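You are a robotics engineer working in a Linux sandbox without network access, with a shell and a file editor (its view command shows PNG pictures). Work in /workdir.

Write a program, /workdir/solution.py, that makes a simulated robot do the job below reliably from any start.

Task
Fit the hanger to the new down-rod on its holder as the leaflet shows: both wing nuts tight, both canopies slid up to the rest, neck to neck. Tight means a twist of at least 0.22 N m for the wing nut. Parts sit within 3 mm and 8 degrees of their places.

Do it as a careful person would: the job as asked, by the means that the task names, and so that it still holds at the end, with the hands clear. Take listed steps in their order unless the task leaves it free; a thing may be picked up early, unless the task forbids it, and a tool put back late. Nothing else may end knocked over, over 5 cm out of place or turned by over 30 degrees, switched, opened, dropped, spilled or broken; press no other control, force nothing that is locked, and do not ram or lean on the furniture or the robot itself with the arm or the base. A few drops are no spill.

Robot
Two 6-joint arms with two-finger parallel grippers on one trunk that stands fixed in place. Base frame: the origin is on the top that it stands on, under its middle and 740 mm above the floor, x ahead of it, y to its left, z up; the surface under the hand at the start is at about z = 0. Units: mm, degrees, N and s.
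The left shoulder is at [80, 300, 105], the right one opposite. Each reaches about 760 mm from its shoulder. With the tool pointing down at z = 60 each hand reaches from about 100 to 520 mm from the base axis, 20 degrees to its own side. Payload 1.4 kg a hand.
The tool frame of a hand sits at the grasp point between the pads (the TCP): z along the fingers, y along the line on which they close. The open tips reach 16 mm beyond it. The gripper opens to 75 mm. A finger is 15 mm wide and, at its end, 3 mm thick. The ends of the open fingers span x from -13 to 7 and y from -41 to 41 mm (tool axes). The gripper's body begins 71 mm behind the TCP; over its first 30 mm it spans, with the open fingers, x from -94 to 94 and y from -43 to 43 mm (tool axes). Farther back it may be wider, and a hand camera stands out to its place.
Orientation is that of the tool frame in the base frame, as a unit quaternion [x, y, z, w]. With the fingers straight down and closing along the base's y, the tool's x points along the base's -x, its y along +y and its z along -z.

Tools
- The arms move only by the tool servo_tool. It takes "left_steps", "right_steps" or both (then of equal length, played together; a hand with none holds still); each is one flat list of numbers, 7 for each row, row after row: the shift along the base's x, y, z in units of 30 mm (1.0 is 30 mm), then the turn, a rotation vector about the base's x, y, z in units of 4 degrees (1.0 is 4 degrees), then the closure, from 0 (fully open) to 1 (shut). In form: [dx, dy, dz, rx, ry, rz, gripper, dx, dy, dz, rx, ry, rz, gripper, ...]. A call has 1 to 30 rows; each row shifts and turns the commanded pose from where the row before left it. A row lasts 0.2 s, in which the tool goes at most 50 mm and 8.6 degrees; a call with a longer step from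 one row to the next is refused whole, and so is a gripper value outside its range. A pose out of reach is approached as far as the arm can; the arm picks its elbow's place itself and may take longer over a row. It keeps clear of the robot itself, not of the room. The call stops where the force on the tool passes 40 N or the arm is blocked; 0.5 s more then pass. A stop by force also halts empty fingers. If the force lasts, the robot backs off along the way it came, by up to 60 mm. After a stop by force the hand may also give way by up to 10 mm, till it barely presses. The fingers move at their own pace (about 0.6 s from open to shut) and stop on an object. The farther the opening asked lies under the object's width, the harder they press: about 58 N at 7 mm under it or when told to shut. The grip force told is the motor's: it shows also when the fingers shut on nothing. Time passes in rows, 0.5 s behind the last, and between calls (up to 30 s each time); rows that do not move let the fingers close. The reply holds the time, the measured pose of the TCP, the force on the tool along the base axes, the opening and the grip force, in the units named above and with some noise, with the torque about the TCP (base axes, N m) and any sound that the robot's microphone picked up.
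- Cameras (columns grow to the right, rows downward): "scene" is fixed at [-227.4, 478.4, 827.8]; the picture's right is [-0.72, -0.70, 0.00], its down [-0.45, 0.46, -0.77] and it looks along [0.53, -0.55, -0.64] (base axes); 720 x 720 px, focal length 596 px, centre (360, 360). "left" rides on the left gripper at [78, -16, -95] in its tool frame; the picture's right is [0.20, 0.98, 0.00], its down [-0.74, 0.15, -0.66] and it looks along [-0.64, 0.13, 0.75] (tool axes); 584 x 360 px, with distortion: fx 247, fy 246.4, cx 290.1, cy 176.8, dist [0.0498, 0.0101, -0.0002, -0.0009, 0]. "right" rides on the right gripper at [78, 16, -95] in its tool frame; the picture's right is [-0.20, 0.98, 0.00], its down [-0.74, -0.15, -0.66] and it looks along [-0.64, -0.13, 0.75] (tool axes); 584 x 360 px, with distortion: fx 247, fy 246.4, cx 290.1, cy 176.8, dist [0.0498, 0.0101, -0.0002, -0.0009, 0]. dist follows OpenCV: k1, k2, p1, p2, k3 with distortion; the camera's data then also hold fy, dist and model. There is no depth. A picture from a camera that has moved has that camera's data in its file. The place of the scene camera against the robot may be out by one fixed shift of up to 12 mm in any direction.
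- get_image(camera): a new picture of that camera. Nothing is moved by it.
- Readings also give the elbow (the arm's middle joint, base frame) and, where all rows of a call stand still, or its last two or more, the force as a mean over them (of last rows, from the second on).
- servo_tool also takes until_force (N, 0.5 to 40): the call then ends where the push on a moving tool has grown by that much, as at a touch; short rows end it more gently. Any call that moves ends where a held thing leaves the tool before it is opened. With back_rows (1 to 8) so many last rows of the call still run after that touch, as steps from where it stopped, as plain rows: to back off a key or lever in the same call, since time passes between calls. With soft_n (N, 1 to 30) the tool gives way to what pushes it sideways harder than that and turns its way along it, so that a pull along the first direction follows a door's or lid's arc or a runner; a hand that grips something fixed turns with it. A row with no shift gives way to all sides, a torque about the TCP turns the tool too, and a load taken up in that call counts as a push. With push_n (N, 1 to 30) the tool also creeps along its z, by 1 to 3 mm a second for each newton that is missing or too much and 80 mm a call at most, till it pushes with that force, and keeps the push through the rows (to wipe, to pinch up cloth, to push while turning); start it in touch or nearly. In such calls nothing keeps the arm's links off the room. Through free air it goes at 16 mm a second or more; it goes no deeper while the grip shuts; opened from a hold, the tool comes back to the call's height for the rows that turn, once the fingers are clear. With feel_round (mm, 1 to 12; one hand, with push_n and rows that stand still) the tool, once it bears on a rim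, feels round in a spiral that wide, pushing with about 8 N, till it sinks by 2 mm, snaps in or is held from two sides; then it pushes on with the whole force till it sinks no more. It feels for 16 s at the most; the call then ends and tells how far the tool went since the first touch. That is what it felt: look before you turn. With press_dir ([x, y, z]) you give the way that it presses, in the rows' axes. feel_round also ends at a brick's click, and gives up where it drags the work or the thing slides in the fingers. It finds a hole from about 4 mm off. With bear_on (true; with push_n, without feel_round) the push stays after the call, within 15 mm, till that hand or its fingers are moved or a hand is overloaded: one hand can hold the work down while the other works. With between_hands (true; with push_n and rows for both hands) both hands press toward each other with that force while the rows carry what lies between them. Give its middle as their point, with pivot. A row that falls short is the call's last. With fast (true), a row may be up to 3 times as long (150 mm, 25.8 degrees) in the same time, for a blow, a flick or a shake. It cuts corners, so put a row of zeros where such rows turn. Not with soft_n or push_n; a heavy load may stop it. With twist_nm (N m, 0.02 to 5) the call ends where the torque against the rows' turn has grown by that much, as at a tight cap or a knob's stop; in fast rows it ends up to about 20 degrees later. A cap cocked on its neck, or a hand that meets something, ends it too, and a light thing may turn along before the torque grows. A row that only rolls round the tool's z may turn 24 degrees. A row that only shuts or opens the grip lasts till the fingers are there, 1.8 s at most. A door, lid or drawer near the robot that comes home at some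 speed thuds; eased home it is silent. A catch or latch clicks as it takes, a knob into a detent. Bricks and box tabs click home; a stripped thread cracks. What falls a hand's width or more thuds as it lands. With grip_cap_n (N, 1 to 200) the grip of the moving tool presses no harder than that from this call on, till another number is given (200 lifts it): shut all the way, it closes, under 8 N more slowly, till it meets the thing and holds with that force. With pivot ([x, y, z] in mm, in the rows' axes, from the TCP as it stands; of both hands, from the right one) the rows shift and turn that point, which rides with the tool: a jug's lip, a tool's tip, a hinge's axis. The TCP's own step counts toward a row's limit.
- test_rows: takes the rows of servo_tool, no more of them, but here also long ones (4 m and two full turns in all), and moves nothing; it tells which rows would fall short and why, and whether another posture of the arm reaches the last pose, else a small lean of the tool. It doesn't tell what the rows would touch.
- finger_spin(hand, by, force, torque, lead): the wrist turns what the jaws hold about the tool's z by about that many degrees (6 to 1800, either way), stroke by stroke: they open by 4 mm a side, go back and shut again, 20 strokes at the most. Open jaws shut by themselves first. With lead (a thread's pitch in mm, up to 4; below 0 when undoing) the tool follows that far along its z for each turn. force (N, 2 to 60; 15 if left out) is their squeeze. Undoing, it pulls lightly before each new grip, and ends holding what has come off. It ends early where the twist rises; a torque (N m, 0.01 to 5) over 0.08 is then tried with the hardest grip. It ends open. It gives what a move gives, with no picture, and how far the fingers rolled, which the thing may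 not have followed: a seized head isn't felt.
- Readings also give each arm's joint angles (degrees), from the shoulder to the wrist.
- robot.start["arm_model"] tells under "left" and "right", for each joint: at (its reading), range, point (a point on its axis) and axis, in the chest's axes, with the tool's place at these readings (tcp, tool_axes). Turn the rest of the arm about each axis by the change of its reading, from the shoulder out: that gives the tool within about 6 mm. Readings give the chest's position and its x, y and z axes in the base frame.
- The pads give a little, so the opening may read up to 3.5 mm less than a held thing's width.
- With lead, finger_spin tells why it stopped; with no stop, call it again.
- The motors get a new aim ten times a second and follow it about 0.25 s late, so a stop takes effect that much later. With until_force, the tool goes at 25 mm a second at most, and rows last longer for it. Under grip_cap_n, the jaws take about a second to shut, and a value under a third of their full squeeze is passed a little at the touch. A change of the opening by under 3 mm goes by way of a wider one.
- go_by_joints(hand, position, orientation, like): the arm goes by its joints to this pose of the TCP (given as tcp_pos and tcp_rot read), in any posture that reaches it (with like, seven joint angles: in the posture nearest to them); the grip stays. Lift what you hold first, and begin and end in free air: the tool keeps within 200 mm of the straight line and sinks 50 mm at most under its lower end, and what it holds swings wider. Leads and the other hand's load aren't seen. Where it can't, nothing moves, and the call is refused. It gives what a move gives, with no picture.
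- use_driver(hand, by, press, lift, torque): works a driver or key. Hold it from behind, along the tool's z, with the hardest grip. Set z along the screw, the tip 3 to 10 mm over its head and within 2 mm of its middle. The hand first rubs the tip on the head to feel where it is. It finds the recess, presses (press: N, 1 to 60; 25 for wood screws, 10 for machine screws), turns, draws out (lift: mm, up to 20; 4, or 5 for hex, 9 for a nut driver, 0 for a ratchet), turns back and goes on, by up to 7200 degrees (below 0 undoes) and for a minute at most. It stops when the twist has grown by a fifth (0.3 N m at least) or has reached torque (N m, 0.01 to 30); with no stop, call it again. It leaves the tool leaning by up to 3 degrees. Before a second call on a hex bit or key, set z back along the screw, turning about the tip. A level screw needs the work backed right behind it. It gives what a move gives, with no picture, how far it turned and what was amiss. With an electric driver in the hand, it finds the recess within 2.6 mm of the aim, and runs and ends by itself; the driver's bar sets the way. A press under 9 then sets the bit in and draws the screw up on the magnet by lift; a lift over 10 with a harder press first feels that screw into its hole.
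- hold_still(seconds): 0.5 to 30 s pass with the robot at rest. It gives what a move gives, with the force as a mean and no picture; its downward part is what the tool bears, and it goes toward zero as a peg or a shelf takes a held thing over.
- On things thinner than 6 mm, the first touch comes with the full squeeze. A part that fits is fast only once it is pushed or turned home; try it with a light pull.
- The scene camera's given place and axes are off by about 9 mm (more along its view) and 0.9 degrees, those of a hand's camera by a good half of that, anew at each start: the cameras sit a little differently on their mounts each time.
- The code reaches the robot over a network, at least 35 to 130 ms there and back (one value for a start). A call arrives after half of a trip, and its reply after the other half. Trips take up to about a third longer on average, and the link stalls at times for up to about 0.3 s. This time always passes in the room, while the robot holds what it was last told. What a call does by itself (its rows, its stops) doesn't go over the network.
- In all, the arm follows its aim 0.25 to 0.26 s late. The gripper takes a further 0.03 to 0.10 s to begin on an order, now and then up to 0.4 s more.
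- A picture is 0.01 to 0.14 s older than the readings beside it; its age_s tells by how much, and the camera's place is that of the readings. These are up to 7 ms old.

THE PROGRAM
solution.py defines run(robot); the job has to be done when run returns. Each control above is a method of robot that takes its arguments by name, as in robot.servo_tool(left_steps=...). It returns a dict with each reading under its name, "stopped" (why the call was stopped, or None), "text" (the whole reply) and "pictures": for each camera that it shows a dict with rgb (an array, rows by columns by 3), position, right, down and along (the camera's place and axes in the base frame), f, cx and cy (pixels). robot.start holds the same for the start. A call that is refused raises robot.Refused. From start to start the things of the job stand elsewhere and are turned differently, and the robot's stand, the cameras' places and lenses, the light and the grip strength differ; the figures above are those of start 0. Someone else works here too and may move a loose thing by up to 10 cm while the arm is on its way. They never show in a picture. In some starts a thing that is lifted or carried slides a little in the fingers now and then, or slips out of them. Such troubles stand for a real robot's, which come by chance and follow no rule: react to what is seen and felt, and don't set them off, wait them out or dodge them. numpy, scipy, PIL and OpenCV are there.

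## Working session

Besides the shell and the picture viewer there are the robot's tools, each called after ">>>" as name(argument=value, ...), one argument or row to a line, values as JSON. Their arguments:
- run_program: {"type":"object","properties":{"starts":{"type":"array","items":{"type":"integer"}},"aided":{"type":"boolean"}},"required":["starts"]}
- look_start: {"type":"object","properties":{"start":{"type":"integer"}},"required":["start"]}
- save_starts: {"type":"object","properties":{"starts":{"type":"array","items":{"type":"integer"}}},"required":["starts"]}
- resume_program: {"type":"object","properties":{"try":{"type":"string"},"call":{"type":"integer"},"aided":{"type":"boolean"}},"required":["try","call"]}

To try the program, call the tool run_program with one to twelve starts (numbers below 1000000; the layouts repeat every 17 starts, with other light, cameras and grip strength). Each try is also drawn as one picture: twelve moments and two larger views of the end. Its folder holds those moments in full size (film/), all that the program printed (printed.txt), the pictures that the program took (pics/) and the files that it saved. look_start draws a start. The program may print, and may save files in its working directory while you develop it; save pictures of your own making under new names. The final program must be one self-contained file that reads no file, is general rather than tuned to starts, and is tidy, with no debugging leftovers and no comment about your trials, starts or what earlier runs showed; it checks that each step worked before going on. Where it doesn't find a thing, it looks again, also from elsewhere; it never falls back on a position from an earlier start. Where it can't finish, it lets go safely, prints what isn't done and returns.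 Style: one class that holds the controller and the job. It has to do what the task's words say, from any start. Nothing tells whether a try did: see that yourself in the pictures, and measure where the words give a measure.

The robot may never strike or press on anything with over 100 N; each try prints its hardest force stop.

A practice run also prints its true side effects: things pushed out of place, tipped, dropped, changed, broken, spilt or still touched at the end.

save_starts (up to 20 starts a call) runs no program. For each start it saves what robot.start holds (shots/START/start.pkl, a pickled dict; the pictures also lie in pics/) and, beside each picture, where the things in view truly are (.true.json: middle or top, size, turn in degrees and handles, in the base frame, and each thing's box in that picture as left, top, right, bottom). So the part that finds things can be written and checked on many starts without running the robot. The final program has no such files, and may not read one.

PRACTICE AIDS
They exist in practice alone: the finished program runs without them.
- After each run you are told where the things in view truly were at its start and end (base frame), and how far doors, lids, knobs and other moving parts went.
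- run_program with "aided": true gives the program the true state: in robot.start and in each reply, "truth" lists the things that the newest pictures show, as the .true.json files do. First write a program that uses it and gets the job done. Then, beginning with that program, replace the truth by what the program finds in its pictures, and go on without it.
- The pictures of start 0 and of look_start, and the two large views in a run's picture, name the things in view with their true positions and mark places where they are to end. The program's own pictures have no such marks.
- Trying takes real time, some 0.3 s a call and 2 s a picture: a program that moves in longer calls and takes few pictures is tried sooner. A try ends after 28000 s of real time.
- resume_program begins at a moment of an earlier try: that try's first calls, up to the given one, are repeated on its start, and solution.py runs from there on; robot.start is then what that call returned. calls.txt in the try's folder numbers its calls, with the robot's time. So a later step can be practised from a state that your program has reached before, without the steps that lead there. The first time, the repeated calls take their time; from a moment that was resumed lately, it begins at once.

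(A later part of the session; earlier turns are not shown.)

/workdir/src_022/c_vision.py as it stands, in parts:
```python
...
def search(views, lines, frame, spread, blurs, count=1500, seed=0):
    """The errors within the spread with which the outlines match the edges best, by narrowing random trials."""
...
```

>>> run_program(
  starts=[511,512,513,515,516,517,519,520,522,523,525,526],
  aided=true,
)

```text
start 511: the program ran to its end; ended at 1560 s after 821 calls; force stops 0; side effects: none; picture: runs/022_start511/film.png
truly, at the start (base frame, mm): hanger bolt middle [197.0, 239.0, 21.0], turned -169.0 degrees; hanger bolt middle [232.0, 170.0, 21.0], turned -157.0 degrees; hanger strap middle [400.0, 294.0, 2.0], turned -100.0 degrees; new down-rod middle [407.0, -78.0, 9.0], turned 75.0 degrees; brass bush middle [471.0, 369.0, 9.0], turned 97.0 degrees; rubber reel middle [505.0, 566.0, 14.0], turned -43.0 degrees; hanger strap middle [369.0, 150.0, 2.0], turned -113.0 degrees; wide washer middle [351.0, 506.0, 9.0], turned -65.0 degrees; wide washer middle [421.0, 512.0, 9.0], turned -108.0 degrees; new canopy middle [217.0, -195.0, 26.0], turned -67.0 degrees; new canopy middle [332.0, -291.0, 26.0], turned -59.0 degrees; wing nut middle [579.0, 472.0, 9.0], turned -26.0 degrees; wing nut middle [565.0, 407.0, 9.0], turned 25.0 degrees; yellow test lead middle [287.0, 700.0, 3.0]; yellow plug middle [399.0, 642.0, 7.0], turned -90.0 degrees; black plug middle [399.0, 817.0, 7.0], turned -90.0 degrees
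truly, at the end (base frame, mm): hanger bolt middle [460.0, 314.0, 56.0], turned 24.0 degrees; hanger bolt middle [460.0, 250.0, 56.0], turned -156.0 degrees; hanger strap middle [460.0, 282.0, 42.0], turned 90.0 degrees; new down-rod middle [461.0, 115.0, 53.0], turned 90.0 degrees; rubber reel middle [460.0, 314.0, 52.0], turned 149.0 degrees; hanger strap middle [460.0, 282.0, 63.0], turned 90.0 degrees; wide washer middle [461.0, 250.0, 66.0], turned 38.0 degrees; wide washer middle [460.0, 315.0, 66.0], turned 6.0 degrees; new canopy middle [461.0, 69.0, 52.0], turned -90.0 degrees; new canopy middle [462.0, 15.0, 52.0], turned 91.0 degrees; wing nut middle [460.0, 250.0, 76.0], turned -3.0 degrees; wing nut middle [460.0, 314.0, 76.0], turned 92.0 degrees; hanger leaflet middle [606.0, 150.0, 214.0], turned -90.0 degrees; yellow plug middle [399.0, 642.0, 7.0], turned -90.0 degrees
The hanger and both canopies are fitted.
fitted 13 troubles 2

start 512: the program ran to its end; ended at 1691 s after 828 calls; force stops 1, the hardest at 45 N; side effects: none; picture: runs/022_start512/film.png
truly, at the start (base frame, mm): hanger bolt middle [457.0, 183.0, 21.0], turned -1.0 degrees; hanger bolt middle [387.0, -289.0, 21.0], turned 118.0 degrees; hanger strap middle [309.0, -97.0, 14.0], turned -100.0 degrees; new down-rod middle [354.0, -549.0, 9.0], turned -87.0 degrees; brass bush middle [479.0, -45.0, 9.0], turned 35.0 degrees; rubber reel middle [405.0, -134.0, 9.0], turned -148.0 degrees; hanger strap middle [303.0, -239.0, 9.0], turned -90.0 degrees; wide washer middle [403.0, 118.0, 9.0], turned -93.0 degrees; wide washer middle [333.0, 48.0, 13.0], turned -60.0 degrees; new canopy middle [409.0, -372.0, 26.0], turned -98.0 degrees; new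 canopy middle [602.0, -620.0, 26.0], turned 93.0 degrees; wing nut middle [423.0, -20.0, 6.0], turned -144.0 degrees; wing nut middle [209.0, -96.0, 9.0], turned -168.0 degrees; yellow plug middle [399.0, 242.0, 7.0], turned -90.0 degrees; yellow plug middle [399.0, 358.0, 7.0], turned -90.0 degrees; yellow test lead middle [287.0, 300.0, 3.0]
truly, at the end (base frame, mm): hanger bolt middle [460.0, -86.0, 56.0], turned -90.0 degrees; hanger strap middle [460.0, -118.0, 42.0], turned 89.0 degrees; new down-rod middle [459.0, -285.0, 53.0], turned -90.0 degrees; rubber reel middle [461.0, -87.0, 53.0], turned -150.0 degrees; hanger strap middle [460.0, -118.0, 63.0], turned 90.0 degrees; wide washer middle [461.0, -86.0, 66.0], turned -21.0 degrees; wide washer middle [460.0, -150.0, 66.0], turned -27.0 degrees; new canopy middle [181.0, -644.0, 26.0], turned -1.0 degrees; new canopy middle [602.0, -620.0, 26.0], turned 93.0 degrees; wing nut middle [145.0, -94.0, 6.0], turned 102.0 degrees; wing nut middle [460.0, -150.0, 76.0], turned 132.0 degrees; yellow test lead middle [287.0, 300.0, 3.0]; yellow plug middle [399.0, 358.0, 7.0], turned -90.0 degrees; yellow plug middle [399.0, 242.0, 7.0], turned -90.0 degrees
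Stopped: the arm was stopped on its way
Not fitted: the outer wing nut, the first canopy, the second canopy
fitted 10 troubles 9

start 513: the program ran to its end; ended at 1612 s after 841 calls; force stops 1, the hardest at 45 N; side effects: none; picture: runs/022_start513/film.png
truly, at the start (base frame, mm): hanger bolt middle [248.0, 262.0, 21.0], turned -30.0 degrees; hanger bolt middle [361.0, 518.0, 29.0], turned 29.0 degrees; hanger strap middle [408.0, 216.0, 2.0], turned -103.0 degrees; new down-rod middle [313.0, -259.0, 9.0], turned -26.0 degrees; brass bush middle [360.0, 303.0, 9.0], turned -158.0 degrees; rubber reel middle [451.0, 482.0, 17.0], turned 80.0 degrees; hanger strap middle [363.0, 79.0, 3.0], turned -61.0 degrees; wide washer middle [379.0, 475.0, 9.0], turned -66.0 degrees; wide washer middle [320.0, 455.0, 9.0], turned -95.0 degrees; new canopy middle [141.0, 11.0, 26.0], turned -98.0 degrees; new canopy middle [594.0, -340.0, 26.0], turned 134.0 degrees; wing nut middle [111.0, 505.0, 9.0], turned 81.0 degrees; yellow test lead middle [287.0, 700.0, 3.0]; yellow plug middle [399.0, 642.0, 7.0], turned -90.0 degrees; black plug middle [399.0, 817.0, 7.0], turned -90.0 degrees
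truly, at the end (base frame, mm): hanger strap middle [460.0, 282.0, 42.0], turned 90.0 degrees; new down-rod middle [461.0, 115.0, 53.0], turned -90.0 degrees; rubber reel middle [460.0, 315.0, 52.0], turned 58.0 degrees; hanger strap middle [460.0, 282.0, 63.0], turned 90.0 degrees; wide washer middle [460.0, 314.0, 66.0], turned 51.0 degrees; wide washer middle [460.0, 250.0, 66.0], turned -7.0 degrees; new canopy middle [461.0, 69.0, 52.0], turned -90.0 degrees; new canopy middle [461.0, 15.0, 52.0], turned 90.0 degrees; wing nut middle [460.0, 250.0, 76.0], turned 90.0 degrees; wing nut middle [460.0, 314.0, 76.0], turned 6.0 degrees; hanger leaflet middle [606.0, 150.0, 214.0], turned -90.0 degrees
The hanger and both canopies are fitted.
fitted 13 troubles 2

start 515: the program ran to its end; ended at 1655 s after 880 calls; force stops 0; side effects: none; picture: runs/022_start515/film.png
truly, at the start (base frame, mm): hanger bolt middle [403.0, 335.0, 29.0], turned -5.0 degrees; hanger bolt middle [468.0, 479.0, 21.0], turned -68.0 degrees; hanger strap middle [276.0, 187.0, 2.0], turned -99.0 degrees; new down-rod middle [175.0, -94.0, 9.0], turned 114.0 degrees; brass bush middle [346.0, 301.0, 17.0], turned 178.0 degrees; rubber reel middle [447.0, 92.0, 17.0], turned 92.0 degrees; hanger strap middle [324.0, -17.0, 4.0], turned -105.0 degrees; wide washer middle [402.0, 403.0, 9.0], turned -82.0 degrees; wide washer middle [337.0, 353.0, 9.0], turned -87.0 degrees; new canopy middle [448.0, -50.0, 26.0], turned -4.0 degrees; new canopy middle [345.0, -446.0, 26.0], turned -150.0 degrees; wing nut middle [414.0, 496.0, 9.0], turned 79.0 degrees; wing nut middle [511.0, 532.0, 9.0], turned 111.0 degrees; yellow plug middle [399.0, 542.0, 7.0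], turned -90.0 degrees; hanger leaflet middle [606.0, 50.0, 214.0], turned -90.0 degrees; yellow test lead middle [287.0, 600.0, 3.0]
truly, at the end (base frame, mm): hanger bolt middle [460.0, 150.0, 56.0], turned 24.0 degrees; hanger strap middle [460.0, 182.0, 42.0], turned -90.0 degrees; new down-rod middle [460.0, 15.0, 53.0], turned 90.0 degrees; rubber reel middle [460.0, 214.0, 52.0], turned -28.0 degrees; hanger strap middle [460.0, 182.0, 63.0], turned -90.0 degrees; wide washer middle [460.0, 150.0, 66.0], turned -159.0 degrees; wide washer middle [460.0, 215.0, 66.0], turned 79.0 degrees; new canopy middle [460.0, -32.0, 52.0], turned -90.0 degrees; new canopy middle [460.0, -85.0, 52.0], turned 90.0 degrees; wing nut middle [460.0, 150.0, 76.0], turned 98.0 degrees; wing nut middle [460.0, 214.0, 76.0], turned 91.0 degrees; hanger leaflet middle [606.0, 50.0, 214.0], turned -90.0 degrees
The hanger and both canopies are fitted.
fitted 13 troubles 1

start 516: the program ran to its end; ended at 516 s after 251 calls; force stops 0; side effects: none; picture: runs/022_start516/film.png
truly, at the start (base frame, mm): hanger bolt middle [449.0, 437.0, 21.0], turned 110.0 degrees; hanger bolt middle [404.0, 20.0, 5.0], turned -179.0 degrees; hanger strap middle [287.0, 159.0, 2.0], turned -106.0 degrees; new down-rod middle [354.0, -338.0, 9.0], turned 105.0 degrees; brass bush middle [203.0, 320.0, 9.0], turned 87.0 degrees; rubber reel middle [409.0, 186.0, 9.0], turned -136.0 degrees; hanger strap middle [314.0, -44.0, 9.0], turned -84.0 degrees; wide washer middle [337.0, 359.0, 13.0], turned -113.0 degrees; wide washer middle [395.0, 356.0, 9.0], turned -81.0 degrees; new canopy middle [467.0, -118.0, 26.0], turned 97.0 degrees; new canopy middle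 [111.0, -158.0, 26.0], turned -60.0 degrees; wing nut middle [227.0, 446.0, 9.0], turned 136.0 degrees; wing nut middle [486.0, 58.0, 17.0], turned 178.0 degrees; yellow plug middle [399.0, 492.0, 7.0], turned -90.0 degrees; yellow test lead middle [287.0, 550.0, 3.0]; yellow plug middle [399.0, 608.0, 7.0], turned -90.0 degrees
truly, at the end (base frame, mm): hanger bolt middle [460.0, 164.0, 56.0], turned -88.0 degrees; hanger bolt middle [462.0, 81.0, 44.0], turned -178.0 degrees; hanger strap middle [287.0, 159.0, 2.0], turned -106.0 degrees; new down-rod middle [354.0, -338.0, 9.0], turned 105.0 degrees; rubber reel middle [409.0, 186.0, 9.0], turned -136.0 degrees; hanger strap middle [314.0, -44.0, 9.0], turned -84.0 degrees; wide washer middle [337.0, 359.0, 13.0], turned -113.0 degrees; wide washer middle [395.0, 356.0, 9.0], turned -81.0 degrees; new canopy middle [467.0, -118.0, 26.0], turned 97.0 degrees; new canopy middle [111.0, -158.0, 26.0], turned -60.0 degrees; wing nut middle [486.0, 58.0, 17.0], turned 178.0 degrees; yellow test lead middle [287.0, 550.0, 3.0]; yellow plug middle [399.0, 492.0, 7.0], turned -90.0 degrees; yellow plug middle [399.0, 608.0, 7.0], turned -90.0 degrees; black plug middle [399.0, 667.0, 7.0], turned -90.0 degrees
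Stopped: there is no room to put the bolt down
Not fitted: the inner bolt, the lower strap, the bush, the rod, the reel, the upper strap, the outer washer, the inner washer, the inner wing nut, the outer wing nut, the first canopy, the second canopy
fitted 1 troubles 9

start 517: the program ran to its end; ended at 1660 s after 857 calls; force stops 0; side effects: none; picture: runs/022_start517/film.png
truly, at the start (base frame, mm): hanger bolt middle [570.0, -7.0, 21.0], turned 134.0 degrees; hanger bolt middle [260.0, -219.0, 21.0], turned -129.0 degrees; hanger strap middle [269.0, -356.0, 2.0], turned -81.0 degrees; new down-rod middle [181.0, -676.0, 9.0], turned 61.0 degrees; rubber reel middle [600.0, -108.0, 9.0], turned 96.0 degrees; hanger strap middle [384.0, -519.0, 2.0], turned -72.0 degrees; wide washer middle [385.0, -88.0, 9.0], turned -62.0 degrees; wide washer middle [378.0, -163.0, 9.0], turned -106.0 degrees; new canopy middle [438.0, -694.0, 26.0], turned 129.0 degrees; new canopy middle [342.0, -783.0, 26.0], turned 101.0 degrees; wing nut middle [503.0, 18.0, 9.0], turned -18.0 degrees; wing nut middle [448.0, -128.0, 17.0], turned -70.0 degrees; black plug middle [399.0, 217.0, 7.0], turned -90.0 degrees; yellow plug middle [399.0, 158.0, 7.0], turned -90.0 degrees; hanger leaflet middle [606.0, -450.0, 214.0], turned -90.0 degrees; yellow test lead middle [287.0, 100.0, 3.0]
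truly, at the end (base frame, mm): hanger strap middle [460.0, -318.0, 42.0], turned -90.0 degrees; new down-rod middle [460.0, -485.0, 53.0], turned 90.0 degrees; rubber reel middle [460.0, -286.0, 52.0], turned 20.0 degrees; hanger strap middle [460.0, -318.0, 63.0], turned 89.0 degrees; wide washer middle [460.0, -285.0, 66.0], turned 52.0 degrees; wide washer middle [460.0, -350.0, 66.0], turned 36.0 degrees; new canopy middle [460.0, -533.0, 52.0], turned -90.0 degrees; new canopy middle [460.0, -628.0, 52.0], turned 90.0 degrees; wing nut middle [460.0, -286.0, 76.0], turned -63.0 degrees; wing nut middle [460.0, -350.0, 76.0], turned -94.0 degrees
Stopped: the canopy cannot be reached on the rod
Not fitted: the second canopy
fitted 12 troubles 9

start 519: the program ran to its end; ended at 1529 s after 776 calls; force stops 0; side effects: none; picture: runs/022_start519/film.png
truly, at the start (base frame, mm): hanger bolt middle [522.0, 421.0, 29.0], turned -106.0 degrees; hanger bolt middle [438.0, 448.0, 29.0], turned 37.0 degrees; hanger strap middle [255.0, 202.0, 2.0], turned -73.0 degrees; new down-rod middle [148.0, 100.0, 9.0], turned -104.0 degrees; brass bush middle [330.0, 583.0, 9.0], turned 29.0 degrees; rubber reel middle [394.0, 151.0, 9.0], turned -77.0 degrees; hanger strap middle [369.0, 63.0, 2.0], turned -79.0 degrees; wide washer middle [411.0, 507.0, 9.0], turned -55.0 degrees; wide washer middle [359.0, 441.0, 9.0], turned -71.0 degrees; new canopy middle [393.0, -214.0, 26.0], turned -108.0 degrees; wing nut middle [495.0, 613.0, 9.0], turned 141.0 degrees; wing nut middle [575.0, 423.0, 9.0], turned 28.0 degrees; yellow test lead middle [287.0, 700.0, 3.0]; yellow plug middle [399.0, 642.0, 7.0], turned -90.0 degrees; yellow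 plug middle [399.0, 758.0, 7.0], turned -90.0 degrees; black plug middle [399.0, 817.0, 7.0], turned -90.0 degrees
truly, at the end (base frame, mm): hanger bolt middle [460.0, 250.0, 56.0], turned 24.0 degrees; hanger bolt middle [460.0, 314.0, 56.0], turned 24.0 degrees; hanger strap middle [460.0, 282.0, 42.0], turned 90.0 degrees; new down-rod middle [461.0, 115.0, 53.0], turned 90.0 degrees; rubber reel middle [460.0, 314.0, 52.0], turned 162.0 degrees; hanger strap middle [460.0, 282.0, 63.0], turned 90.0 degrees; wide washer middle [460.0, 315.0, 66.0], turned 127.0 degrees; wide washer middle [460.0, 250.0, 66.0], turned -52.0 degrees; new canopy middle [461.0, 15.0, 52.0], turned 89.0 degrees; new canopy middle [461.0, 69.0, 52.0], turned -90.0 degrees; wing nut middle [460.0, 250.0, 76.0], turned 94.0 degrees; wing nut middle [460.0, 314.0, 76.0], turned 99.0 degrees; hanger leaflet middle [608.0, 165.0, 214.0], turned -89.0 degrees
The hanger and both canopies are fitted.
fitted 13 troubles 0

start 520: the program ran to its end; ended at 2406 s after 1298 calls; force stops 0; side effects: none; picture: runs/022_start520/film.png
truly, at the start (base frame, mm): hanger bolt middle [326.0, -245.0, 21.0], turned -67.0 degrees; hanger bolt middle [441.0, -197.0, 21.0], turned -161.0 degrees; hanger strap middle [336.0, -351.0, 2.0], turned -80.0 degrees; new down-rod middle [115.0, -601.0, 9.0], turned -59.0 degrees; brass bush middle [371.0, -202.0, 9.0], turned -39.0 degrees; rubber reel middle [158.0, -227.0, 9.0], turned 0.0 degrees; hanger strap middle [225.0, -394.0, 2.0], turned -76.0 degrees; wide washer middle [260.0, -37.0, 17.0], turned -90.0 degrees; wide washer middle [326.0, -119.0, 9.0], turned -65.0 degrees; new canopy middle [366.0, -506.0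, 26.0], turned 34.0 degrees; new canopy middle [391.0, -773.0, 26.0], turned 3.0 degrees; wing nut middle [358.0, -63.0, 17.0], turned 35.0 degrees; wing nut middle [559.0, -112.0, 9.0], turned 150.0 degrees; black plug middle [349.0, 267.0, 7.0], turned -90.0 degrees; yellow plug middle [349.0, 208.0, 7.0], turned -90.0 degrees; hanger leaflet middle [556.0, -400.0, 214.0], turned -90.0 degrees
truly, at the end (base frame, mm): hanger strap middle [410.0, -267.0, 42.0], turned 89.0 degrees; new down-rod middle [409.0, -435.0, 53.0], turned -90.0 degrees; rubber reel middle [411.0, -236.0, 52.0], turned 119.0 degrees; hanger strap middle [410.0, -268.0, 63.0], turned 89.0 degrees; wide washer middle [410.0, -236.0, 66.0], turned 30.0 degrees; wide washer middle [410.0, -300.0, 66.0], turned 59.0 degrees; new canopy middle [409.0, -487.0, 52.0], turned -90.0 degrees; new canopy middle [132.0, -655.0, 26.0], turned 179.0 degrees; wing nut middle [410.0, -300.0, 76.0], turned 87.0 degrees; wing nut middle [410.0, -236.0, 76.0], turned -67.0 degrees; yellow test lead middle [237.0, 150.0, 3.0]; hanger leaflet middle [556.0, -400.0, 214.0], turned -90.0 degrees
Stopped: the canopy does not go onto its place
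Not fitted: the second canopy
fitted 12 troubles 9

start 522: the program ran to its end; ended at 1663 s after 854 calls; force stops 0; side effects: none; picture: runs/022_start522/film.png
truly, at the start (base frame, mm): hanger bolt middle [190.0, 232.0, 21.0], turned 97.0 degrees; hanger bolt middle [273.0, -115.0, 21.0], turned 34.0 degrees; hanger strap middle [383.0, -32.0, 2.0], turned -74.0 degrees; new down-rod middle [347.0, -290.0, 12.0], turned 16.0 degrees; rubber reel middle [626.0, 253.0, 9.0], turned 5.0 degrees; hanger strap middle [361.0, -170.0, 3.0], turned -69.0 degrees; wide washer middle [386.0, 263.0, 9.0], turned -113.0 degrees; wide washer middle [436.0, 251.0, 9.0], turned -57.0 degrees; new canopy middle [325.0, -397.0, 26.0], turned 160.0 degrees; new canopy middle [454.0, -580.0, 26.0], turned 60.0 degrees; wing nut middle [423.0, 76.0, 9.0], turned -91.0 degrees; wing nut middle [212.0, -100.0, 9.0], turned -37.0 degrees; yellow plug middle [399.0, 392.0, 7.0], turned -90.0 degrees; yellow test lead middle [287.0, 450.0, 3.0]; yellow plug middle [399.0, 508.0, 7.0], turned -90.0 degrees; hanger leaflet middle [606.0, -100.0, 214.0], turned -90.0 degrees
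truly, at the end (base frame, mm): hanger bolt middle [460.0, 64.0, 56.0], turned 24.0 degrees; hanger bolt middle [460.0, 0.0, 56.0], turned -156.0 degrees; hanger strap middle [460.0, 32.0, 42.0], turned -91.0 degrees; new down-rod middle [460.0, -135.0, 53.0], turned 90.0 degrees; rubber reel middle [460.0, 64.0, 52.0], turned -146.0 degrees; hanger strap middle [460.0, 32.0, 63.0], turned -91.0 degrees; wide washer middle [460.0, 64.0, 66.0], turned -174.0 degrees; wide washer middle [460.0, 0.0, 66.0], turned -84.0 degrees; new canopy middle [461.0, -181.0, 52.0], turned -90.0 degrees; new canopy middle [461.0, -235.0, 52.0], turned 90.0 degrees; wing nut middle [460.0, 64.0, 76.0], turned -135.0 degrees; wing nut middle [460.0, 0.0, 76.0], turned 34.0 degrees; hanger leaflet middle [606.0, -100.0, 214.0], turned -90.0 degrees; yellow test lead middle [287.0, 450.0, 3.0]; yellow plug middle [399.0, 508.0, 7.0], turned -90.0 degrees; yellow plug middle [399.0, 392.0, 7.0], turned -90.0 degrees
The hanger and both canopies are fitted.
fitted 13 troubles 2

start 523: the program ran to its end; ended at 1799 s after 977 calls; force stops 0; side effects: none; picture: runs/022_start523/film.png
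truly, at the start (base frame, mm): hanger bolt middle [335.0, 592.0, 21.0], turned -154.0 degrees; hanger bolt middle [379.0, 600.0, 21.0], turned 4.0 degrees; hanger strap middle [322.0, 300.0, 14.0], turned -102.0 degrees; new down-rod middle [193.0, -51.0, 9.0], turned -57.0 degrees; rubber reel middle [226.0, 141.0, 9.0], turned 158.0 degrees; hanger strap middle [363.0, 108.0, 2.0], turned -110.0 degrees; wide washer middle [355.0, 493.0, 9.0], turned -122.0 degrees; wide washer middle [420.0, 432.0, 9.0], turned -58.0 degrees; new canopy middle [449.0, -34.0, 26.0], turned 78.0 degrees; new canopy middle [607.0, -209.0, 26.0], turned -9.0 degrees; wing nut middle [214.0, 378.0, 9.0], turned -146.0 degrees; wing nut middle [174.0, 432.0, 9.0], turned -78.0 degrees; yellow test lead middle [287.0, 700.0, 3.0]; yellow plug middle [399.0, 642.0, 7.0], turned -90.0 degrees; yellow plug middle [399.0, 758.0, 7.0], turned -90.0 degrees; black plug middle [399.0, 817.0, 7.0], turned -90.0 degrees
truly, at the end (base frame, mm): hanger strap middle [460.0, 282.0, 42.0], turned 89.0 degrees; new down-rod middle [460.0, 115.0, 53.0], turned -90.0 degrees; rubber reel middle [460.0, 314.0, 52.0], turned 72.0 degrees; hanger strap middle [460.0, 282.0, 63.0], turned -91.0 degrees; wide washer middle [460.0, 314.0, 66.0], turned -128.0 degrees; wide washer middle [460.0, 250.0, 66.0], turned -100.0 degrees; new canopy middle [460.0, 15.0, 52.0], turned 90.0 degrees; new canopy middle [460.0, 69.0, 52.0], turned -90.0 degrees; wing nut middle [460.0, 250.0, 76.0], turned -78.0 degrees; wing nut middle [460.0, 314.0, 76.0], turned -163.0 degrees; hanger leaflet middle [606.0, 150.0, 214.0], turned -90.0 degrees
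The hanger and both canopies are fitted.
fitted 13 troubles 4

start 525: the program ran to its end; ended at 1875 s after 937 calls; force stops 0; side effects: none; picture: runs/022_start525/film.png
truly, at the start (base frame, mm): hanger bolt middle [154.0, -44.0, 21.0], turned -18.0 degrees; hanger bolt middle [586.0, 107.0, 21.0], turned 93.0 degrees; hanger strap middle [262.0, -162.0, 2.0], turned -99.0 degrees; new down-rod middle [241.0, -495.0, 12.0], turned -180.0 degrees; brass bush middle [508.0, 21.0, 17.0], turned -68.0 degrees; rubber reel middle [633.0, 22.0, 9.0], turned -169.0 degrees; hanger strap middle [351.0, -129.0, 8.0], turned -81.0 degrees; wide washer middle [413.0, 38.0, 9.0], turned -78.0 degrees; wide washer middle [395.0, 83.0, 9.0], turned -91.0 degrees; new canopy middle [426.0, -618.0, 26.0], turned -84.0 degrees; new canopy middle [442.0, -387.0, 26.0], turned 158.0 degrees; wing nut middle [560.0, 57.0, 9.0], turned 50.0 degrees; wing nut middle [522.0, 213.0, 9.0], turned 170.0 degrees; yellow plug middle [399.0, 242.0, 7.0], turned -90.0 degrees; yellow plug middle [399.0, 358.0, 7.0], turned -90.0 degrees; yellow test lead middle [287.0, 300.0, 3.0]
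truly, at the end (base frame, mm): hanger bolt middle [460.0, -86.0, 56.0], turned 144.0 degrees; hanger strap middle [460.0, -118.0, 42.0], turned 90.0 degrees; new down-rod middle [461.0, -285.0, 53.0], turned 90.0 degrees; rubber reel middle [459.0, -86.0, 53.0], turned -15.0 degrees; hanger strap middle [460.0, -118.0, 63.0], turned -91.0 degrees; wide washer middle [460.0, -86.0, 66.0], turned -98.0 degrees; wide washer middle [460.0, -150.0, 66.0], turned 113.0 degrees; new canopy middle [461.0, -385.0, 52.0], turned 90.0 degrees; new canopy middle [461.0, -332.0, 52.0], turned -90.0 degrees; wing nut middle [460.0, -86.0, 76.0], turned -22.0 degrees; wing nut middle [460.0, -150.0, 76.0], turned -48.0 degrees; hanger leaflet middle [606.0, -250.0, 214.0], turned -90.0 degrees; yellow test lead middle [287.0, 300.0, 3.0]; black plug middle [399.0, 417.0, 7.0], turned -90.0 degrees; yellow plug middle [399.0, 358.0, 7.0], turned -90.0 degrees; yellow plug middle [399.0, 242.0, 7.0], turned -90.0 degrees
The hanger and both canopies are fitted.
fitted 13 troubles 4

start 526: the program ran to its end; ended at 4253 s after 2223 calls; force stops 0; side effects: none; picture: runs/022_start526/film.png
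truly, at the start (base frame, mm): hanger bolt middle [507.0, 494.0, 21.0], turned -119.0 degrees; hanger bolt middle [272.0, 237.0, 21.0], turned -38.0 degrees; hanger strap middle [373.0, 197.0, 2.0], turned -69.0 degrees; new down-rod middle [175.0, -161.0, 11.0], turned -19.0 degrees; brass bush middle [470.0, 270.0, 9.0], turned -136.0 degrees; hanger strap middle [386.0, -33.0, 2.0], turned -64.0 degrees; wide washer middle [379.0, 410.0, 9.0], turned -99.0 degrees; wide washer middle [395.0, 359.0, 9.0], turned -106.0 degrees; new canopy middle [415.0, -297.0, 26.0], turned 34.0 degrees; new canopy middle [608.0, -279.0, 26.0], turned -62.0 degrees; wing nut middle [525.0, 312.0, 17.0], turned 12.0 degrees; wing nut middle [242.0, 279.0, 9.0], turned 152.0 degrees; yellow plug middle [399.0, 542.0, 7.0], turned -90.0 degrees; hanger leaflet middle [608.0, 51.0, 214.0], turned -91.0 degrees; yellow test lead middle [287.0, 600.0, 3.0]
truly, at the end (base frame, mm): hanger bolt middle [390.0, 155.0, 12.0], turned 145.0 degrees; hanger bolt middle [364.0, 215.0, 19.0], turned -100.0 degrees; hanger strap middle [366.0, 181.0, 17.0], turned 116.0 degrees; new down-rod middle [458.0, 18.0, 53.0], turned 97.0 degrees; brass bush middle [362.0, 214.0, 20.0], turned 142.0 degrees; rubber reel middle [362.0, 214.0, 20.0], turned 108.0 degrees; hanger strap middle [390.0, 189.0, 11.0], turned -85.0 degrees; wide washer middle [351.0, 217.0, 1.0], turned -80.0 degrees; wide washer middle [396.0, 157.0, 11.0], turned 156.0 degrees; new canopy middle [415.0, -297.0, 26.0], turned 34.0 degrees; new canopy middle [608.0, -279.0, 26.0], turned -62.0 degrees; wing nut middle [465.0, 156.0, 50.0], turned -29.0 degrees; wing nut middle [408.0, 161.0, 7.0], turned 105.0 degrees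; yellow test lead middle [287.0, 600.0, 3.0]; yellow plug middle [399.0, 542.0, 7.0], turned -90.0 degrees; yellow plug middle [399.0, 658.0, 7.0], turned -90.0 degrees
Stopped: no way was found to take the wing nut
Not fitted: the inner wing nut, the outer wing nut, the first canopy, the second canopy
fitted 9 troubles 9
```

```bash
cd /workdir; for d in runs/022_*; do echo == ${d: -3}; grep "TROUBLE\|no look" $d/log.txt | cut -c1-110; grep CHECKP $d/log.txt | tail -1; done; cat lg.py
```

```text
== 511
#284 t552 c137 TROUBLE Missing washer
#295 t577 c144 TROUBLE Missing washer
#818 t1550 c270 CHECKPOINT the second canopy rss 337
== 512
#222 t493 c135 TROUBLE Trouble the bolt does not go onto its place
#462 t899 c198 TROUBLE Missing washer
#484 t952 c207 TROUBLE Trouble the washer has slipped
#503 t989 c215 TROUBLE Trouble the washer has slipped
#521 t1022 c230 TROUBLE Trouble the washer has slipped
#539 t1060 c245 TROUBLE Trouble the washer has slipped
#559 t1105 c266 TROUBLE Trouble the washer has slipped
#577 t1142 c283 TROUBLE Trouble the washer has slipped
#821 t1678 c480 TROUBLE Trouble the arm was stopped on its way
#810 t1620 c410 CHECKPOINT the outer wing nut rss 331
== 513
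#339 t650 c148 TROUBLE Trouble the washer has slipped
#532 t1034 c186 TROUBLE Trouble the arm was stopped on its way
#838 t1601 c249 CHECKPOINT the second canopy rss 310
== 515
#796 t1508 c266 TROUBLE Trouble the canopy does not go onto its place
#877 t1646 c283 CHECKPOINT the second canopy rss 319
== 516
#219 t474 c131 TROUBLE Trouble the bolt does not go onto its place
#222 t478 c132 TROUBLE Trouble there is no room to put the bolt down
#225 t482 c133 TROUBLE Trouble there is no room to put the bolt down
#228 t485 c133 TROUBLE Trouble there is no room to put the bolt down
#231 t488 c133 TROUBLE Trouble there is no room to put the bolt down
#234 t491 c134 TROUBLE Trouble there is no room to put the bolt down
#237 t494 c134 TROUBLE Trouble there is no room to put the bolt down
#240 t497 c135 TROUBLE Trouble there is no room to put the bolt down
#243 t500 c135 TROUBLE Trouble there is no room to put the bolt down
#240 t497 c135 CHECKPOINT the inner bolt rss 303
== 517
#193 t405 c112 TROUBLE Trouble the canopy has slipped
#311 t610 c149 TROUBLE Missing washer
#339 t671 c159 TROUBLE Trouble the washer has slipped
#358 t707 c165 TROUBLE Trouble the washer has slipped
#377 t745 c173 TROUBLE Trouble the washer has slipped
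#856 t1652 c273 TROUBLE Trouble the canopy cannot be reached on the rod
#856 t1652 c273 TROUBLE Trouble the canopy cannot be reached on the rod
#856 t1652 c273 TROUBLE Trouble the canopy cannot be reached on the rod
#856 t1652 c273 TROUBLE Trouble the canopy cannot be reached on the rod
#856 t1652 c273 CHECKPOINT the second canopy rss 308
== 519
#773 t1518 c271 CHECKPOINT the second canopy rss 396
== 520
#296 t611 c137 TROUBLE Missing washer
#355 t735 c155 TROUBLE Trouble the hand was stopped
#358 t737 c155 TROUBLE Trouble the hand was stopped
#873 t1731 c281 TROUBLE Trouble the canopy does not go onto its place
#974 t1888 c301 TROUBLE Trouble the canopy does not go onto its place
#1074 t2044 c320 TROUBLE Trouble the canopy does not go onto its place
#1081 t2061 c322 TROUBLE Trouble the hand was stopped
#1185 t2223 c352 TROUBLE Trouble the canopy does not go onto its place
#1287 t2379 c370 TROUBLE Trouble the canopy does not go onto its place
#1185 t2223 c352 CHECKPOINT the second canopy rss 431
== 522
#704 t1362 c211 TROUBLE Trouble the arm was stopped on its way
#730 t1418 c222 TROUBLE Trouble the arm was stopped on its way
#852 t1659 c294 CHECKPOINT the second canopy rss 319
== 523
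#184 t406 c117 TROUBLE Trouble the arm was stopped on its way
#219 t479 c140 TROUBLE Missing bush
#335 t679 c171 TROUBLE Missing strap
#828 t1586 c274 TROUBLE Trouble the arm was stopped on its way
#974 t1789 c306 CHECKPOINT the second canopy rss 317
== 525
#805 t1618 c279 TROUBLE Trouble the canopy has slipped
#814 t1638 c285 TROUBLE Missing canopy
#826 t1666 c303 TROUBLE Missing canopy
#851 t1733 c326 TROUBLE Missing canopy
#935 t1871 c349 CHECKPOINT the second canopy rss 316
== 526
#338 t658 c153 TROUBLE Missing washer
#1611 t2477 c235 TROUBLE Missing wing nut
#1657 t2596 c278 TROUBLE Missing wing nut
#1776 t2931 c395 TROUBLE Missing wing nut
#1831 t3098 c467 TROUBLE Missing wing nut
#1987 t3527 c631 TROUBLE Trouble no way was found to take the wing nut
#2063 t3765 c715 TROUBLE Missing wing nut
#2077 t3819 c748 TROUBLE Missing wing nut
#2222 t4235 c898 TROUBLE Trouble no way was found to take the wing nut
#2077 t3819 c748 CHECKPOINT the inner wing nut rss 341
# usage: lg.py run a b [regex]  (default: no look/refine/grip lines)
import sys,re
run,a,b=sys.argv[1],int(sys.argv[2]),int(sys.argv[3]); pat=sys.argv[4] if len(sys.argv)>4 else None; out=[]
for l in open(f'/workdir/runs/{run}/log.txt'):
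    m=re.match(r'#(\d+) t\d+ c\d+ +(.*)',l)
    if m and a<=int(m[1])<=b and (re.search(pat,m[2]) if pat else not re.match('look|refine|grip|CHECK',m[2])):
        out.append(m[1]+' '+re.sub(r' +',' ',m[2].split(' sd ')[0]).replace('depth','d').replace('push','p').replace('True','T').replace('False','F').replace('((','(').replace('),',',').replace('[ ','['))
print(' | '.join(out))
```

```bash
cd /workdir; cat > tm.py <<'E'
import glob,os,re,sys
t0=min(os.path.getmtime(f) for f in glob.glob(f'/workdir/runs/{sys.argv[1]}_*/v*.pk'))
for d in sorted(glob.glob(f'/workdir/runs/{sys.argv[1]}_*')):
    L={int(m[1]):(int(m[2]),m[3]) for m in re.finditer(r'#(\d+) t(\d+) c\d+ CHECKPOINT (.*) rss',open(d+'/log.txt').read())}; seen={}
    for n,(t,name) in L.items(): seen.setdefault(name,(t,round((os.path.getmtime(f'{d}/ck{n:04d}.pk')-t0)/60)))
    print(d[-3:],[seen.get(k) for k in ('the outer bolt','the rod','the inner wing nut','the first canopy')],round((os.path.getmtime(d+'/log.txt')-t0)/60))
E
python tm.py 022; python lg.py 022_start526 400 1660 | cut -c1-3500
```

```text
511 [(256, 9), (412, 13), (686, 21), (1354, 47)] 54
512 [(287, 9), (674, 21), (1244, 36), None] 53
513 [(246, 8), (448, 14), (706, 22), (1387, 48)] 56
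515 [(308, 11), (474, 16), (764, 24), (1384, 48)] 58
516 [(302, 11), None, None, None] 18
517 [(224, 8), (386, 13), (841, 25), (1472, 49)] 54
519 [(258, 10), (404, 14), (645, 21), (1294, 47)] 55
520 [(263, 8), (440, 13), (746, 21), (1450, 49)] 92
522 [(260, 9), (429, 13), (691, 21), (1328, 47)] 57
523 [(275, 10), (542, 17), (835, 25), (1453, 50)] 62
525 [(270, 10), (455, 15), (800, 24), (1556, 53)] 62
526 [(265, 9), (449, 14), (723, 22), None] 165
403 nut 2 0 [0.12 -63.9 82.69] 89.7 | 409 nut 3 0 [0.09 -63.88 82.41] 91.38 | 414 nut 4 0 [0.04 -64.01 82.11] 91.2 | 419 nut 5 0 [0.01 -64. 81.81] 88.1 | 425 nut 6 0 [0.03 -64.03 81.58] 95.54 | 430 nut 7 0 [-0.03 -64.04 81.2 ] 94.45 | 435 nut 8 0 [-0.01 -64.07 80.94] 93.79 | 440 nut 9 0 [-0.02 -63.96 80.64] 92.11 | 445 nut 10 0 [-0.09 -64. 80.33] 91.81 | 450 nut 11 0 [-0.08 -63.96 80. ] 92.18 | 455 nut 12 0 [-0.07 -63.99 79.77] 91.77 | 460 nut 13 0 [-0.1 -64.05 79.39] 90.97 | 465 nut 14 0 [-0.04 -64.13 79.19] 88.07 | 471 nut 15 0 [-0.04 -64.07 78.89] 90.92 | 476 nut 16 0 [-0.13 -64.07 78.55] 90.16 | 481 nut 17 0 [-0.16 -64.04 78.18] 89.53 | 487 nut 18 0 [-0.17 -64.04 77.91] 92.53 | 492 nut 19 0 [-0.21 -64.05 77.54] 91.71 | 497 nut 20 0 [-0.21 -64.07 77.26] 91.63 | 502 nut 21 0 [-0.26 -63.91 76.91] 88.85 | 508 nut 22 0 [-0.24 -64. 76.65] 92.53 | 513 nut 23 0 [-0.13 -63.92 76.42] 89.46 | 519 nut 24 0 [-0.09 -64.03 76.2 ] 92.82 | 522 twist 90.1 0.11 14.2 3.5 | 523 twist 89.1 0.14 14.2 4.7 | 524 twist 87.25 0.22 14.2 5.9 | 525 twist 84.91 0.24 14.2 6.73 | 526 twist 82.22 0.25 14.2 7.3 | 527 twist 79.38 0.25 14.2 7.71 | 528 twist 76.05 0.28 14.2 8.04 | 529 twist 72.37 0.27 14.2 8.12 | 530 twist 68.76 0.26 14.2 8.03 | 531 twist 64.99 0.25 14.1 7.98 | 532 twist 61.21 0.18 13.9 7.84 | 533 twist 57.21 0.15 13.4 7.7 | 534 twist 53.21 0.08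 13.3 7.45 | 535 twist 49.74 0.14 12.8 7.2 | 536 twist 46.84 0.25 12.7 7.22 | 537 twist 44.05 0.34 12.7 7.52 | 538 twist 40.66 0.28 12.7 7.87 | 539 twist 37.31 0.33 12.8 7.93 | 540 twist 33.98 0.33 12.8 8.01 | 541 twist 30.75 0.32 12.8 8.09 | 542 twist 27.54 0.3 12.8 8.23 | 543 twist 24.03 0.37 12.8 8.37 | 544 twist 20.64 0.31 12.8 8.36 | 545 twist 17.3 0.34 12.8 8.42 | 546 twist 13.98 0.32 12.8 8.5 | 547 twist 10.53 0.37 12.8 8.59 | 548 twist 6.98 0.39 12.8 8.61 | 549 twist 3.49 0.33 12.8 8.59 | 552 nut 25 0 [-0.26 -64.48 75.84] 118.11 | 555 twist 114.96 -0.01 37.6 3.5 | 556 twist 111.72 0.01 37.6 3.76 | 557 twist 108.83 0.09 37.6 3.89 | 558 twist 105.61 0.13 37.6 4.19 | 559 twist 102.65 0.15 37.6 4.33 | 560 twist 99.81 0.16 37.6 4.6 | 561 twist 96.82 0.22 37.6 4.93 | 562 twist 93.45 0.21 37.6 5.19 | 563 twist 89.74 0.11 37.6 5.25 | 564 twist 85.24 -0.01 37.6 5.15 | 565 twist 80.65 -0.04 37.6 4.65 | 566 twist 76.64 -0.04 37.6 4.1 | 567 twist 73.33 -0.01 37.6 3.85 | 568 twist 69.71 -0.03 37.6 3.94 | 569 twist 66.2 -0.06 37.6 3.88 | 570 twist 62.79 -0.05 37.6 3.88 | 571 twist 59.27 -0.01 37.6 3.92 | 572 twist 55.84 0.02 37.6 3.91 | 573 twist 52.55 0.01 37.6 3.95 | 574 twist 49.26 0.05 37.6 4.05 | 575 twist 45.83 0.08 37.6 4.16 | 576 twist 43.05 0.15 37.6 4.19 | 577 twist 40.12 0.18 37.6 4.55 | 578 twist 37.0 0.21 37.6 4.84 | 579 twist 33.76 0.23 37.6 5.03 | 580 twist 29.89 0.14 37.6 5.16 | 581 twist 25.11 -0.06 37.6 4.97 | 582 twist 20.69 -0.08 37.6 4.33 | 583 twist 16.99 -0.06 37.6 3.87 | 584 twist 13.57 -0.05 37.6 3.77 | 585 twist 10.27 -0.03 37.6 3.81 | 586 twist 6.79 -0.04 37.6 3.91 | 587 twist 3.33 0.02 37.6 3.92 | 590 nut 26 0 [-0.06 -64.25 75.68] 96.76 | 593 twist 73.0 0.16 14.0 3.5 | 594 twist 70.59 0.19 14.0 4.49 | 595 twist 68.07 0.21 14.0 5.04 | 596 twist 64.83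 0.2 14.0 5.52 | 597 twist 61.22 0.15 14.0 5.65 | 598 twist 56.87 0.02 14.0 5.6 | 599 twist 52.21 -0.03 14.0 5.17 | 600 twist 48.35 -0.09 14.0 4.59 | 601 twist 44.95 0.02 14.0 4.41 | 602 twist 41.35 0.0 14.0 4.46 | 603 twist 38.01 -0.02 14.0 4.41 | 604 twist 34.8 -0.02 14.0 4.5 | 605 twist 31.23 0.0 14.0 4.64 | 606 twist 27.94 0.01 14.0 4.6 | 607 
```

```bash
cd /workdir; cat > an/tw.py <<'E'
import re,sys,glob
for d in sorted(glob.glob(f'/workdir/runs/{sys.argv[1]}*')):
    out=[]; seq=[]; h=None; n=0
    for l in open(d+'/log.txt'):
        m=re.search(r' nut (\d+) (\d) \[(.*)\] (\S+)',l); t=re.search(r' twist (\S+) (\S+) (\S+)',l)
        if m or 'CHECK' in l:
            if seq and (len(seq)>1 or seq[0][1]>.1):
                n+=1
                if n<=int(sys.argv[2]): out.append(f'  {"%s"%h} w{seq[0][2]:.0f}>{seq[-1][2]:.1f}: '+' '.join(f'{s[0]:.0f}:{100*s[1]:.0f}' for s in seq))
            seq=[]
            if m: h=(l.split()[0],m[1],m[3].split()[2],m[4][:3])
        if t: seq.append(tuple(map(float,t.groups())))
    print(d[-3:]); print('\n'.join(out).replace("'",""))
E
python an/tw.py 022 5
```

```text
Traceback (most recent call last):
  File "/workdir/an/tw.py", line 9, in <module>
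    if n<=int(sys.argv[2]): out.append(f'  {"%s"%h} w{seq[0][2]:.0f}>{seq[-1][2]:.1f}: '+' '.join(f'{s[0]:.0f}:{100*s[1]:.0f}' for s in seq))
                                            ~~~~^~
TypeError: not all arguments converted during string formatting
```

```bash
cd /workdir; sed -i 's/{"%s"%h}/{" ".join(h)}/' an/tw.py; python an/tw.py 022 5 | cut -c1-330
```

```text
511
  #492 22 76.22 91. w38>37.6: 46:19 45:22 42:27 40:33 36:29 34:40 31:41 28:48
  #657 22 76.5 90. w14>13.8: 26:24 24:26 22:22 19:28 16:30 13:34 9:36 6:35 2:29
  #671 23 76.08 94. w38>37.6: 95:34 94:54 93:50
  #683 0 76.3 116 w14>13.2: 119:29 117:31 114:28 110:27 107:24 103:21 99:12 95:11 91:14 89:30 85:25 82:24 79:30 75:31 72:31 69:32 65:32 63:61 60:63
512
  #768 22 76.47 88. w14>13.2: 28:18 27:21 25:28 23:33 20:36 16:32 13:32 9:25 5:21 1:12
  #784 23 76.17 106 w37>37.2: 103:3 103:10 102:35 101:46 100:47
513
  #514 23 76.65 90. w37>37.2: 92:26 91:52 91:51
  #679 22 76.27 87. w38>37.6: 15:23 14:34 12:27 9:38 6:40 3:50
  #691 23 75.91 93. w14>13.3: 96:33 94:24 91:23 88:24 85:38 82:42 78:20 75:38 71:23 67:14 63:16 60:33 58:58 56:78
  #714 0 76.62 89. w37>37.4: 93:34 92:56 92:58
515
  #523 22 77.16 93. w14>13.1: 44:20 43:24 41:28 38:24 35:30 32:39 29:34 26:31 22:24 17:21 14:18 10:14 7:30 4:41 2:43
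  #679 22 76.01 88. w14>13.9: 20:24 18:26 16:30 13:28 10:35 6:34 3:30
  #692 23 75.81 99. w37>37.4: 95:37 93:43 91:39 89:49 86:51
  #706 0 76.83 115 w38>37.8: 115:44 114:38 113:50 111:46
516

517
  #577 23 75.97 91. w37>37.3: 91:12 90:33 90:51 89:53
  #721 22 76.21 86. w14>13.3: 29:13 28:22 25:24 23:26 19:17 15:22 12:18 7:10 4:7
  #736 23 76.12 108 w37>37.3: 106:17 105:40 104:41 103:40 100:42 98:48
  #753 0 75.76 87. w37>37.3: 88:34 87:58 87:53
519
  #480 22 76.28 89. w14>13.7: 22:17 19:14 16:12 13:19 10:13 7:22 3:14
  #493 23 76.13 94. w37>37.3: 96:41 96:46
  #647 22 76.15 90. w14>13.9: 36:17 34:25 32:26 29:24 26:31 23:33 20:34 17:37 14:41 10:43
  #667 0 76.26 95. w37>37.3: 97:61 96:59
520
  #498 22 76.52 90. w14>13.8: 40:6 37:11 34:12 31:10 28:12 25:19 21:12 18:15 14:17 11:13 8:19 4:15 1:12
  #516 23 76.47 89. w38>37.6: 87:12 87:40 86:61 86:59
  #681 22 76.85 89. w14>13.8: 17:16 17:28 15:32 12:29 9:33 6:29 2:24
  #694 23 76.63 101 w37>37.2: 102:26 101:37 99:44 97:43
  #708 0 76.24 86. w37>37.4: 88:38 87:61 87:63
522
  #497 22 76.43 91. w14>13.8: 17:21 15:23 13:24 10:28 7:31 4:34
  #508 23 76.12 93. w38>37.5: 96:37 94:38 92:41 90:42
  #655 23 76.04 91. w37>37.4: 87:19 85:21 83:31 80:29 77:17 75:33 72:37 68:35 66:47 63:50
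  #675 0 76.18 87. w38>37.9: 84:8 81:8 78:9 74:8 71:6 67:12 64:2 60:5 57:9 53:8 50:17 49:63 48:64
523
  #572 22 76.54 91. w14>13.1: 34:16 34:21 32:21 29:24 26:34 23:31 20:37 16:23 12:25 8:22 4:10 1:7
  #589 23 76.27 108 w38>37.5: 106:8 106:18 105:38 104:45 102:47
  #737 22 76.41 91. w37>37.4: 36:19 35:26 33:26 30:29 28:36 24:36 21:46 18:46
  #755 0 76.31 102 w37>37.4: 104:34 103:44 102:46
525
  #557 22 77.66 93. w14>13.3: 43:21 42:27 40:30 37:26 34:34 30:28 27:32 23:25 18:7 15:20 11:21 8:19 4:16 0:12
  #576 23 77.39 107 w38>37.7: 106:18 106:46 105:43
  #737 22 76.74 90. w14>13.0: 70:14 69:15 68:27 65:25 62:30 59:32 56:29 53:36 49:30 45:31 41:22 37:20 33:11 30:19 27:36 25:37 22:41 19:39 16:52 13:56
  #767 0 77.44 108 w38>37.6: 104:-11 104:2 103:25 103:46 103:43
526
  #519 24 76.2 92. w14>12.8: 90:11 89:14 87:22 85:24 82:25 79:25 76:28 72:27 69:26 65:25 61:18 57:15 53:8 50:14 47:25 44:34 41:28 37:33 34:33 31:32 28:30 24:37 21:31 17:34 14:32 11:37 7:39 3:33
  #552 25 75.84 118 w38>37.6: 115:-1 112:1 109:9 106:13 103:15 100:16 97:22 93:21 90:11 85:-1 81:-4 77:-4 73:-1 70:-3 66:-6 63:-5 59:-1 56:2 53:1 49:5 46:8 43:15 40:18 37:21 34:23 30:14 25:-6 21:-8 17:-6 14:-5 10:-3 7:-4 3:2
  #590 26 75.68 96. w14>13.7: 73:16 71:19 68:21 65:20 61:15 57:2 52:-3 48:-9 45:2 41:0 38:-2 35:-2 31:0 28:1 25:0 21:3 18:7 14:9 11:16 8:20 5:18 1:17
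  #617 27 75.52 116 w37>37.3: 114:2 111:8 108:12 105:18 103:19 100:25 96:18 92:11 87:-6 83:-5 79:-7 76:0 73:-5 69:2 66:2 62:0 59:0 55:-1 52:5 49:7 46:11 43:17 40:26 36:20 32:10 28:-5 24:-8 20:-8 16:-8 13:-4 9:-5 6:1 2:1
  #655 28 75.3 92. w14>13.8: 77:18 75:20 72:24 69:22 65:13 61:-9 56:-6 53:-4 50:0 46:-1 42:-5 39:1 36:-1 32:1 29:1 25:5 22:10 19:15 16:17 12:22 9:21 6:16 2:4
```

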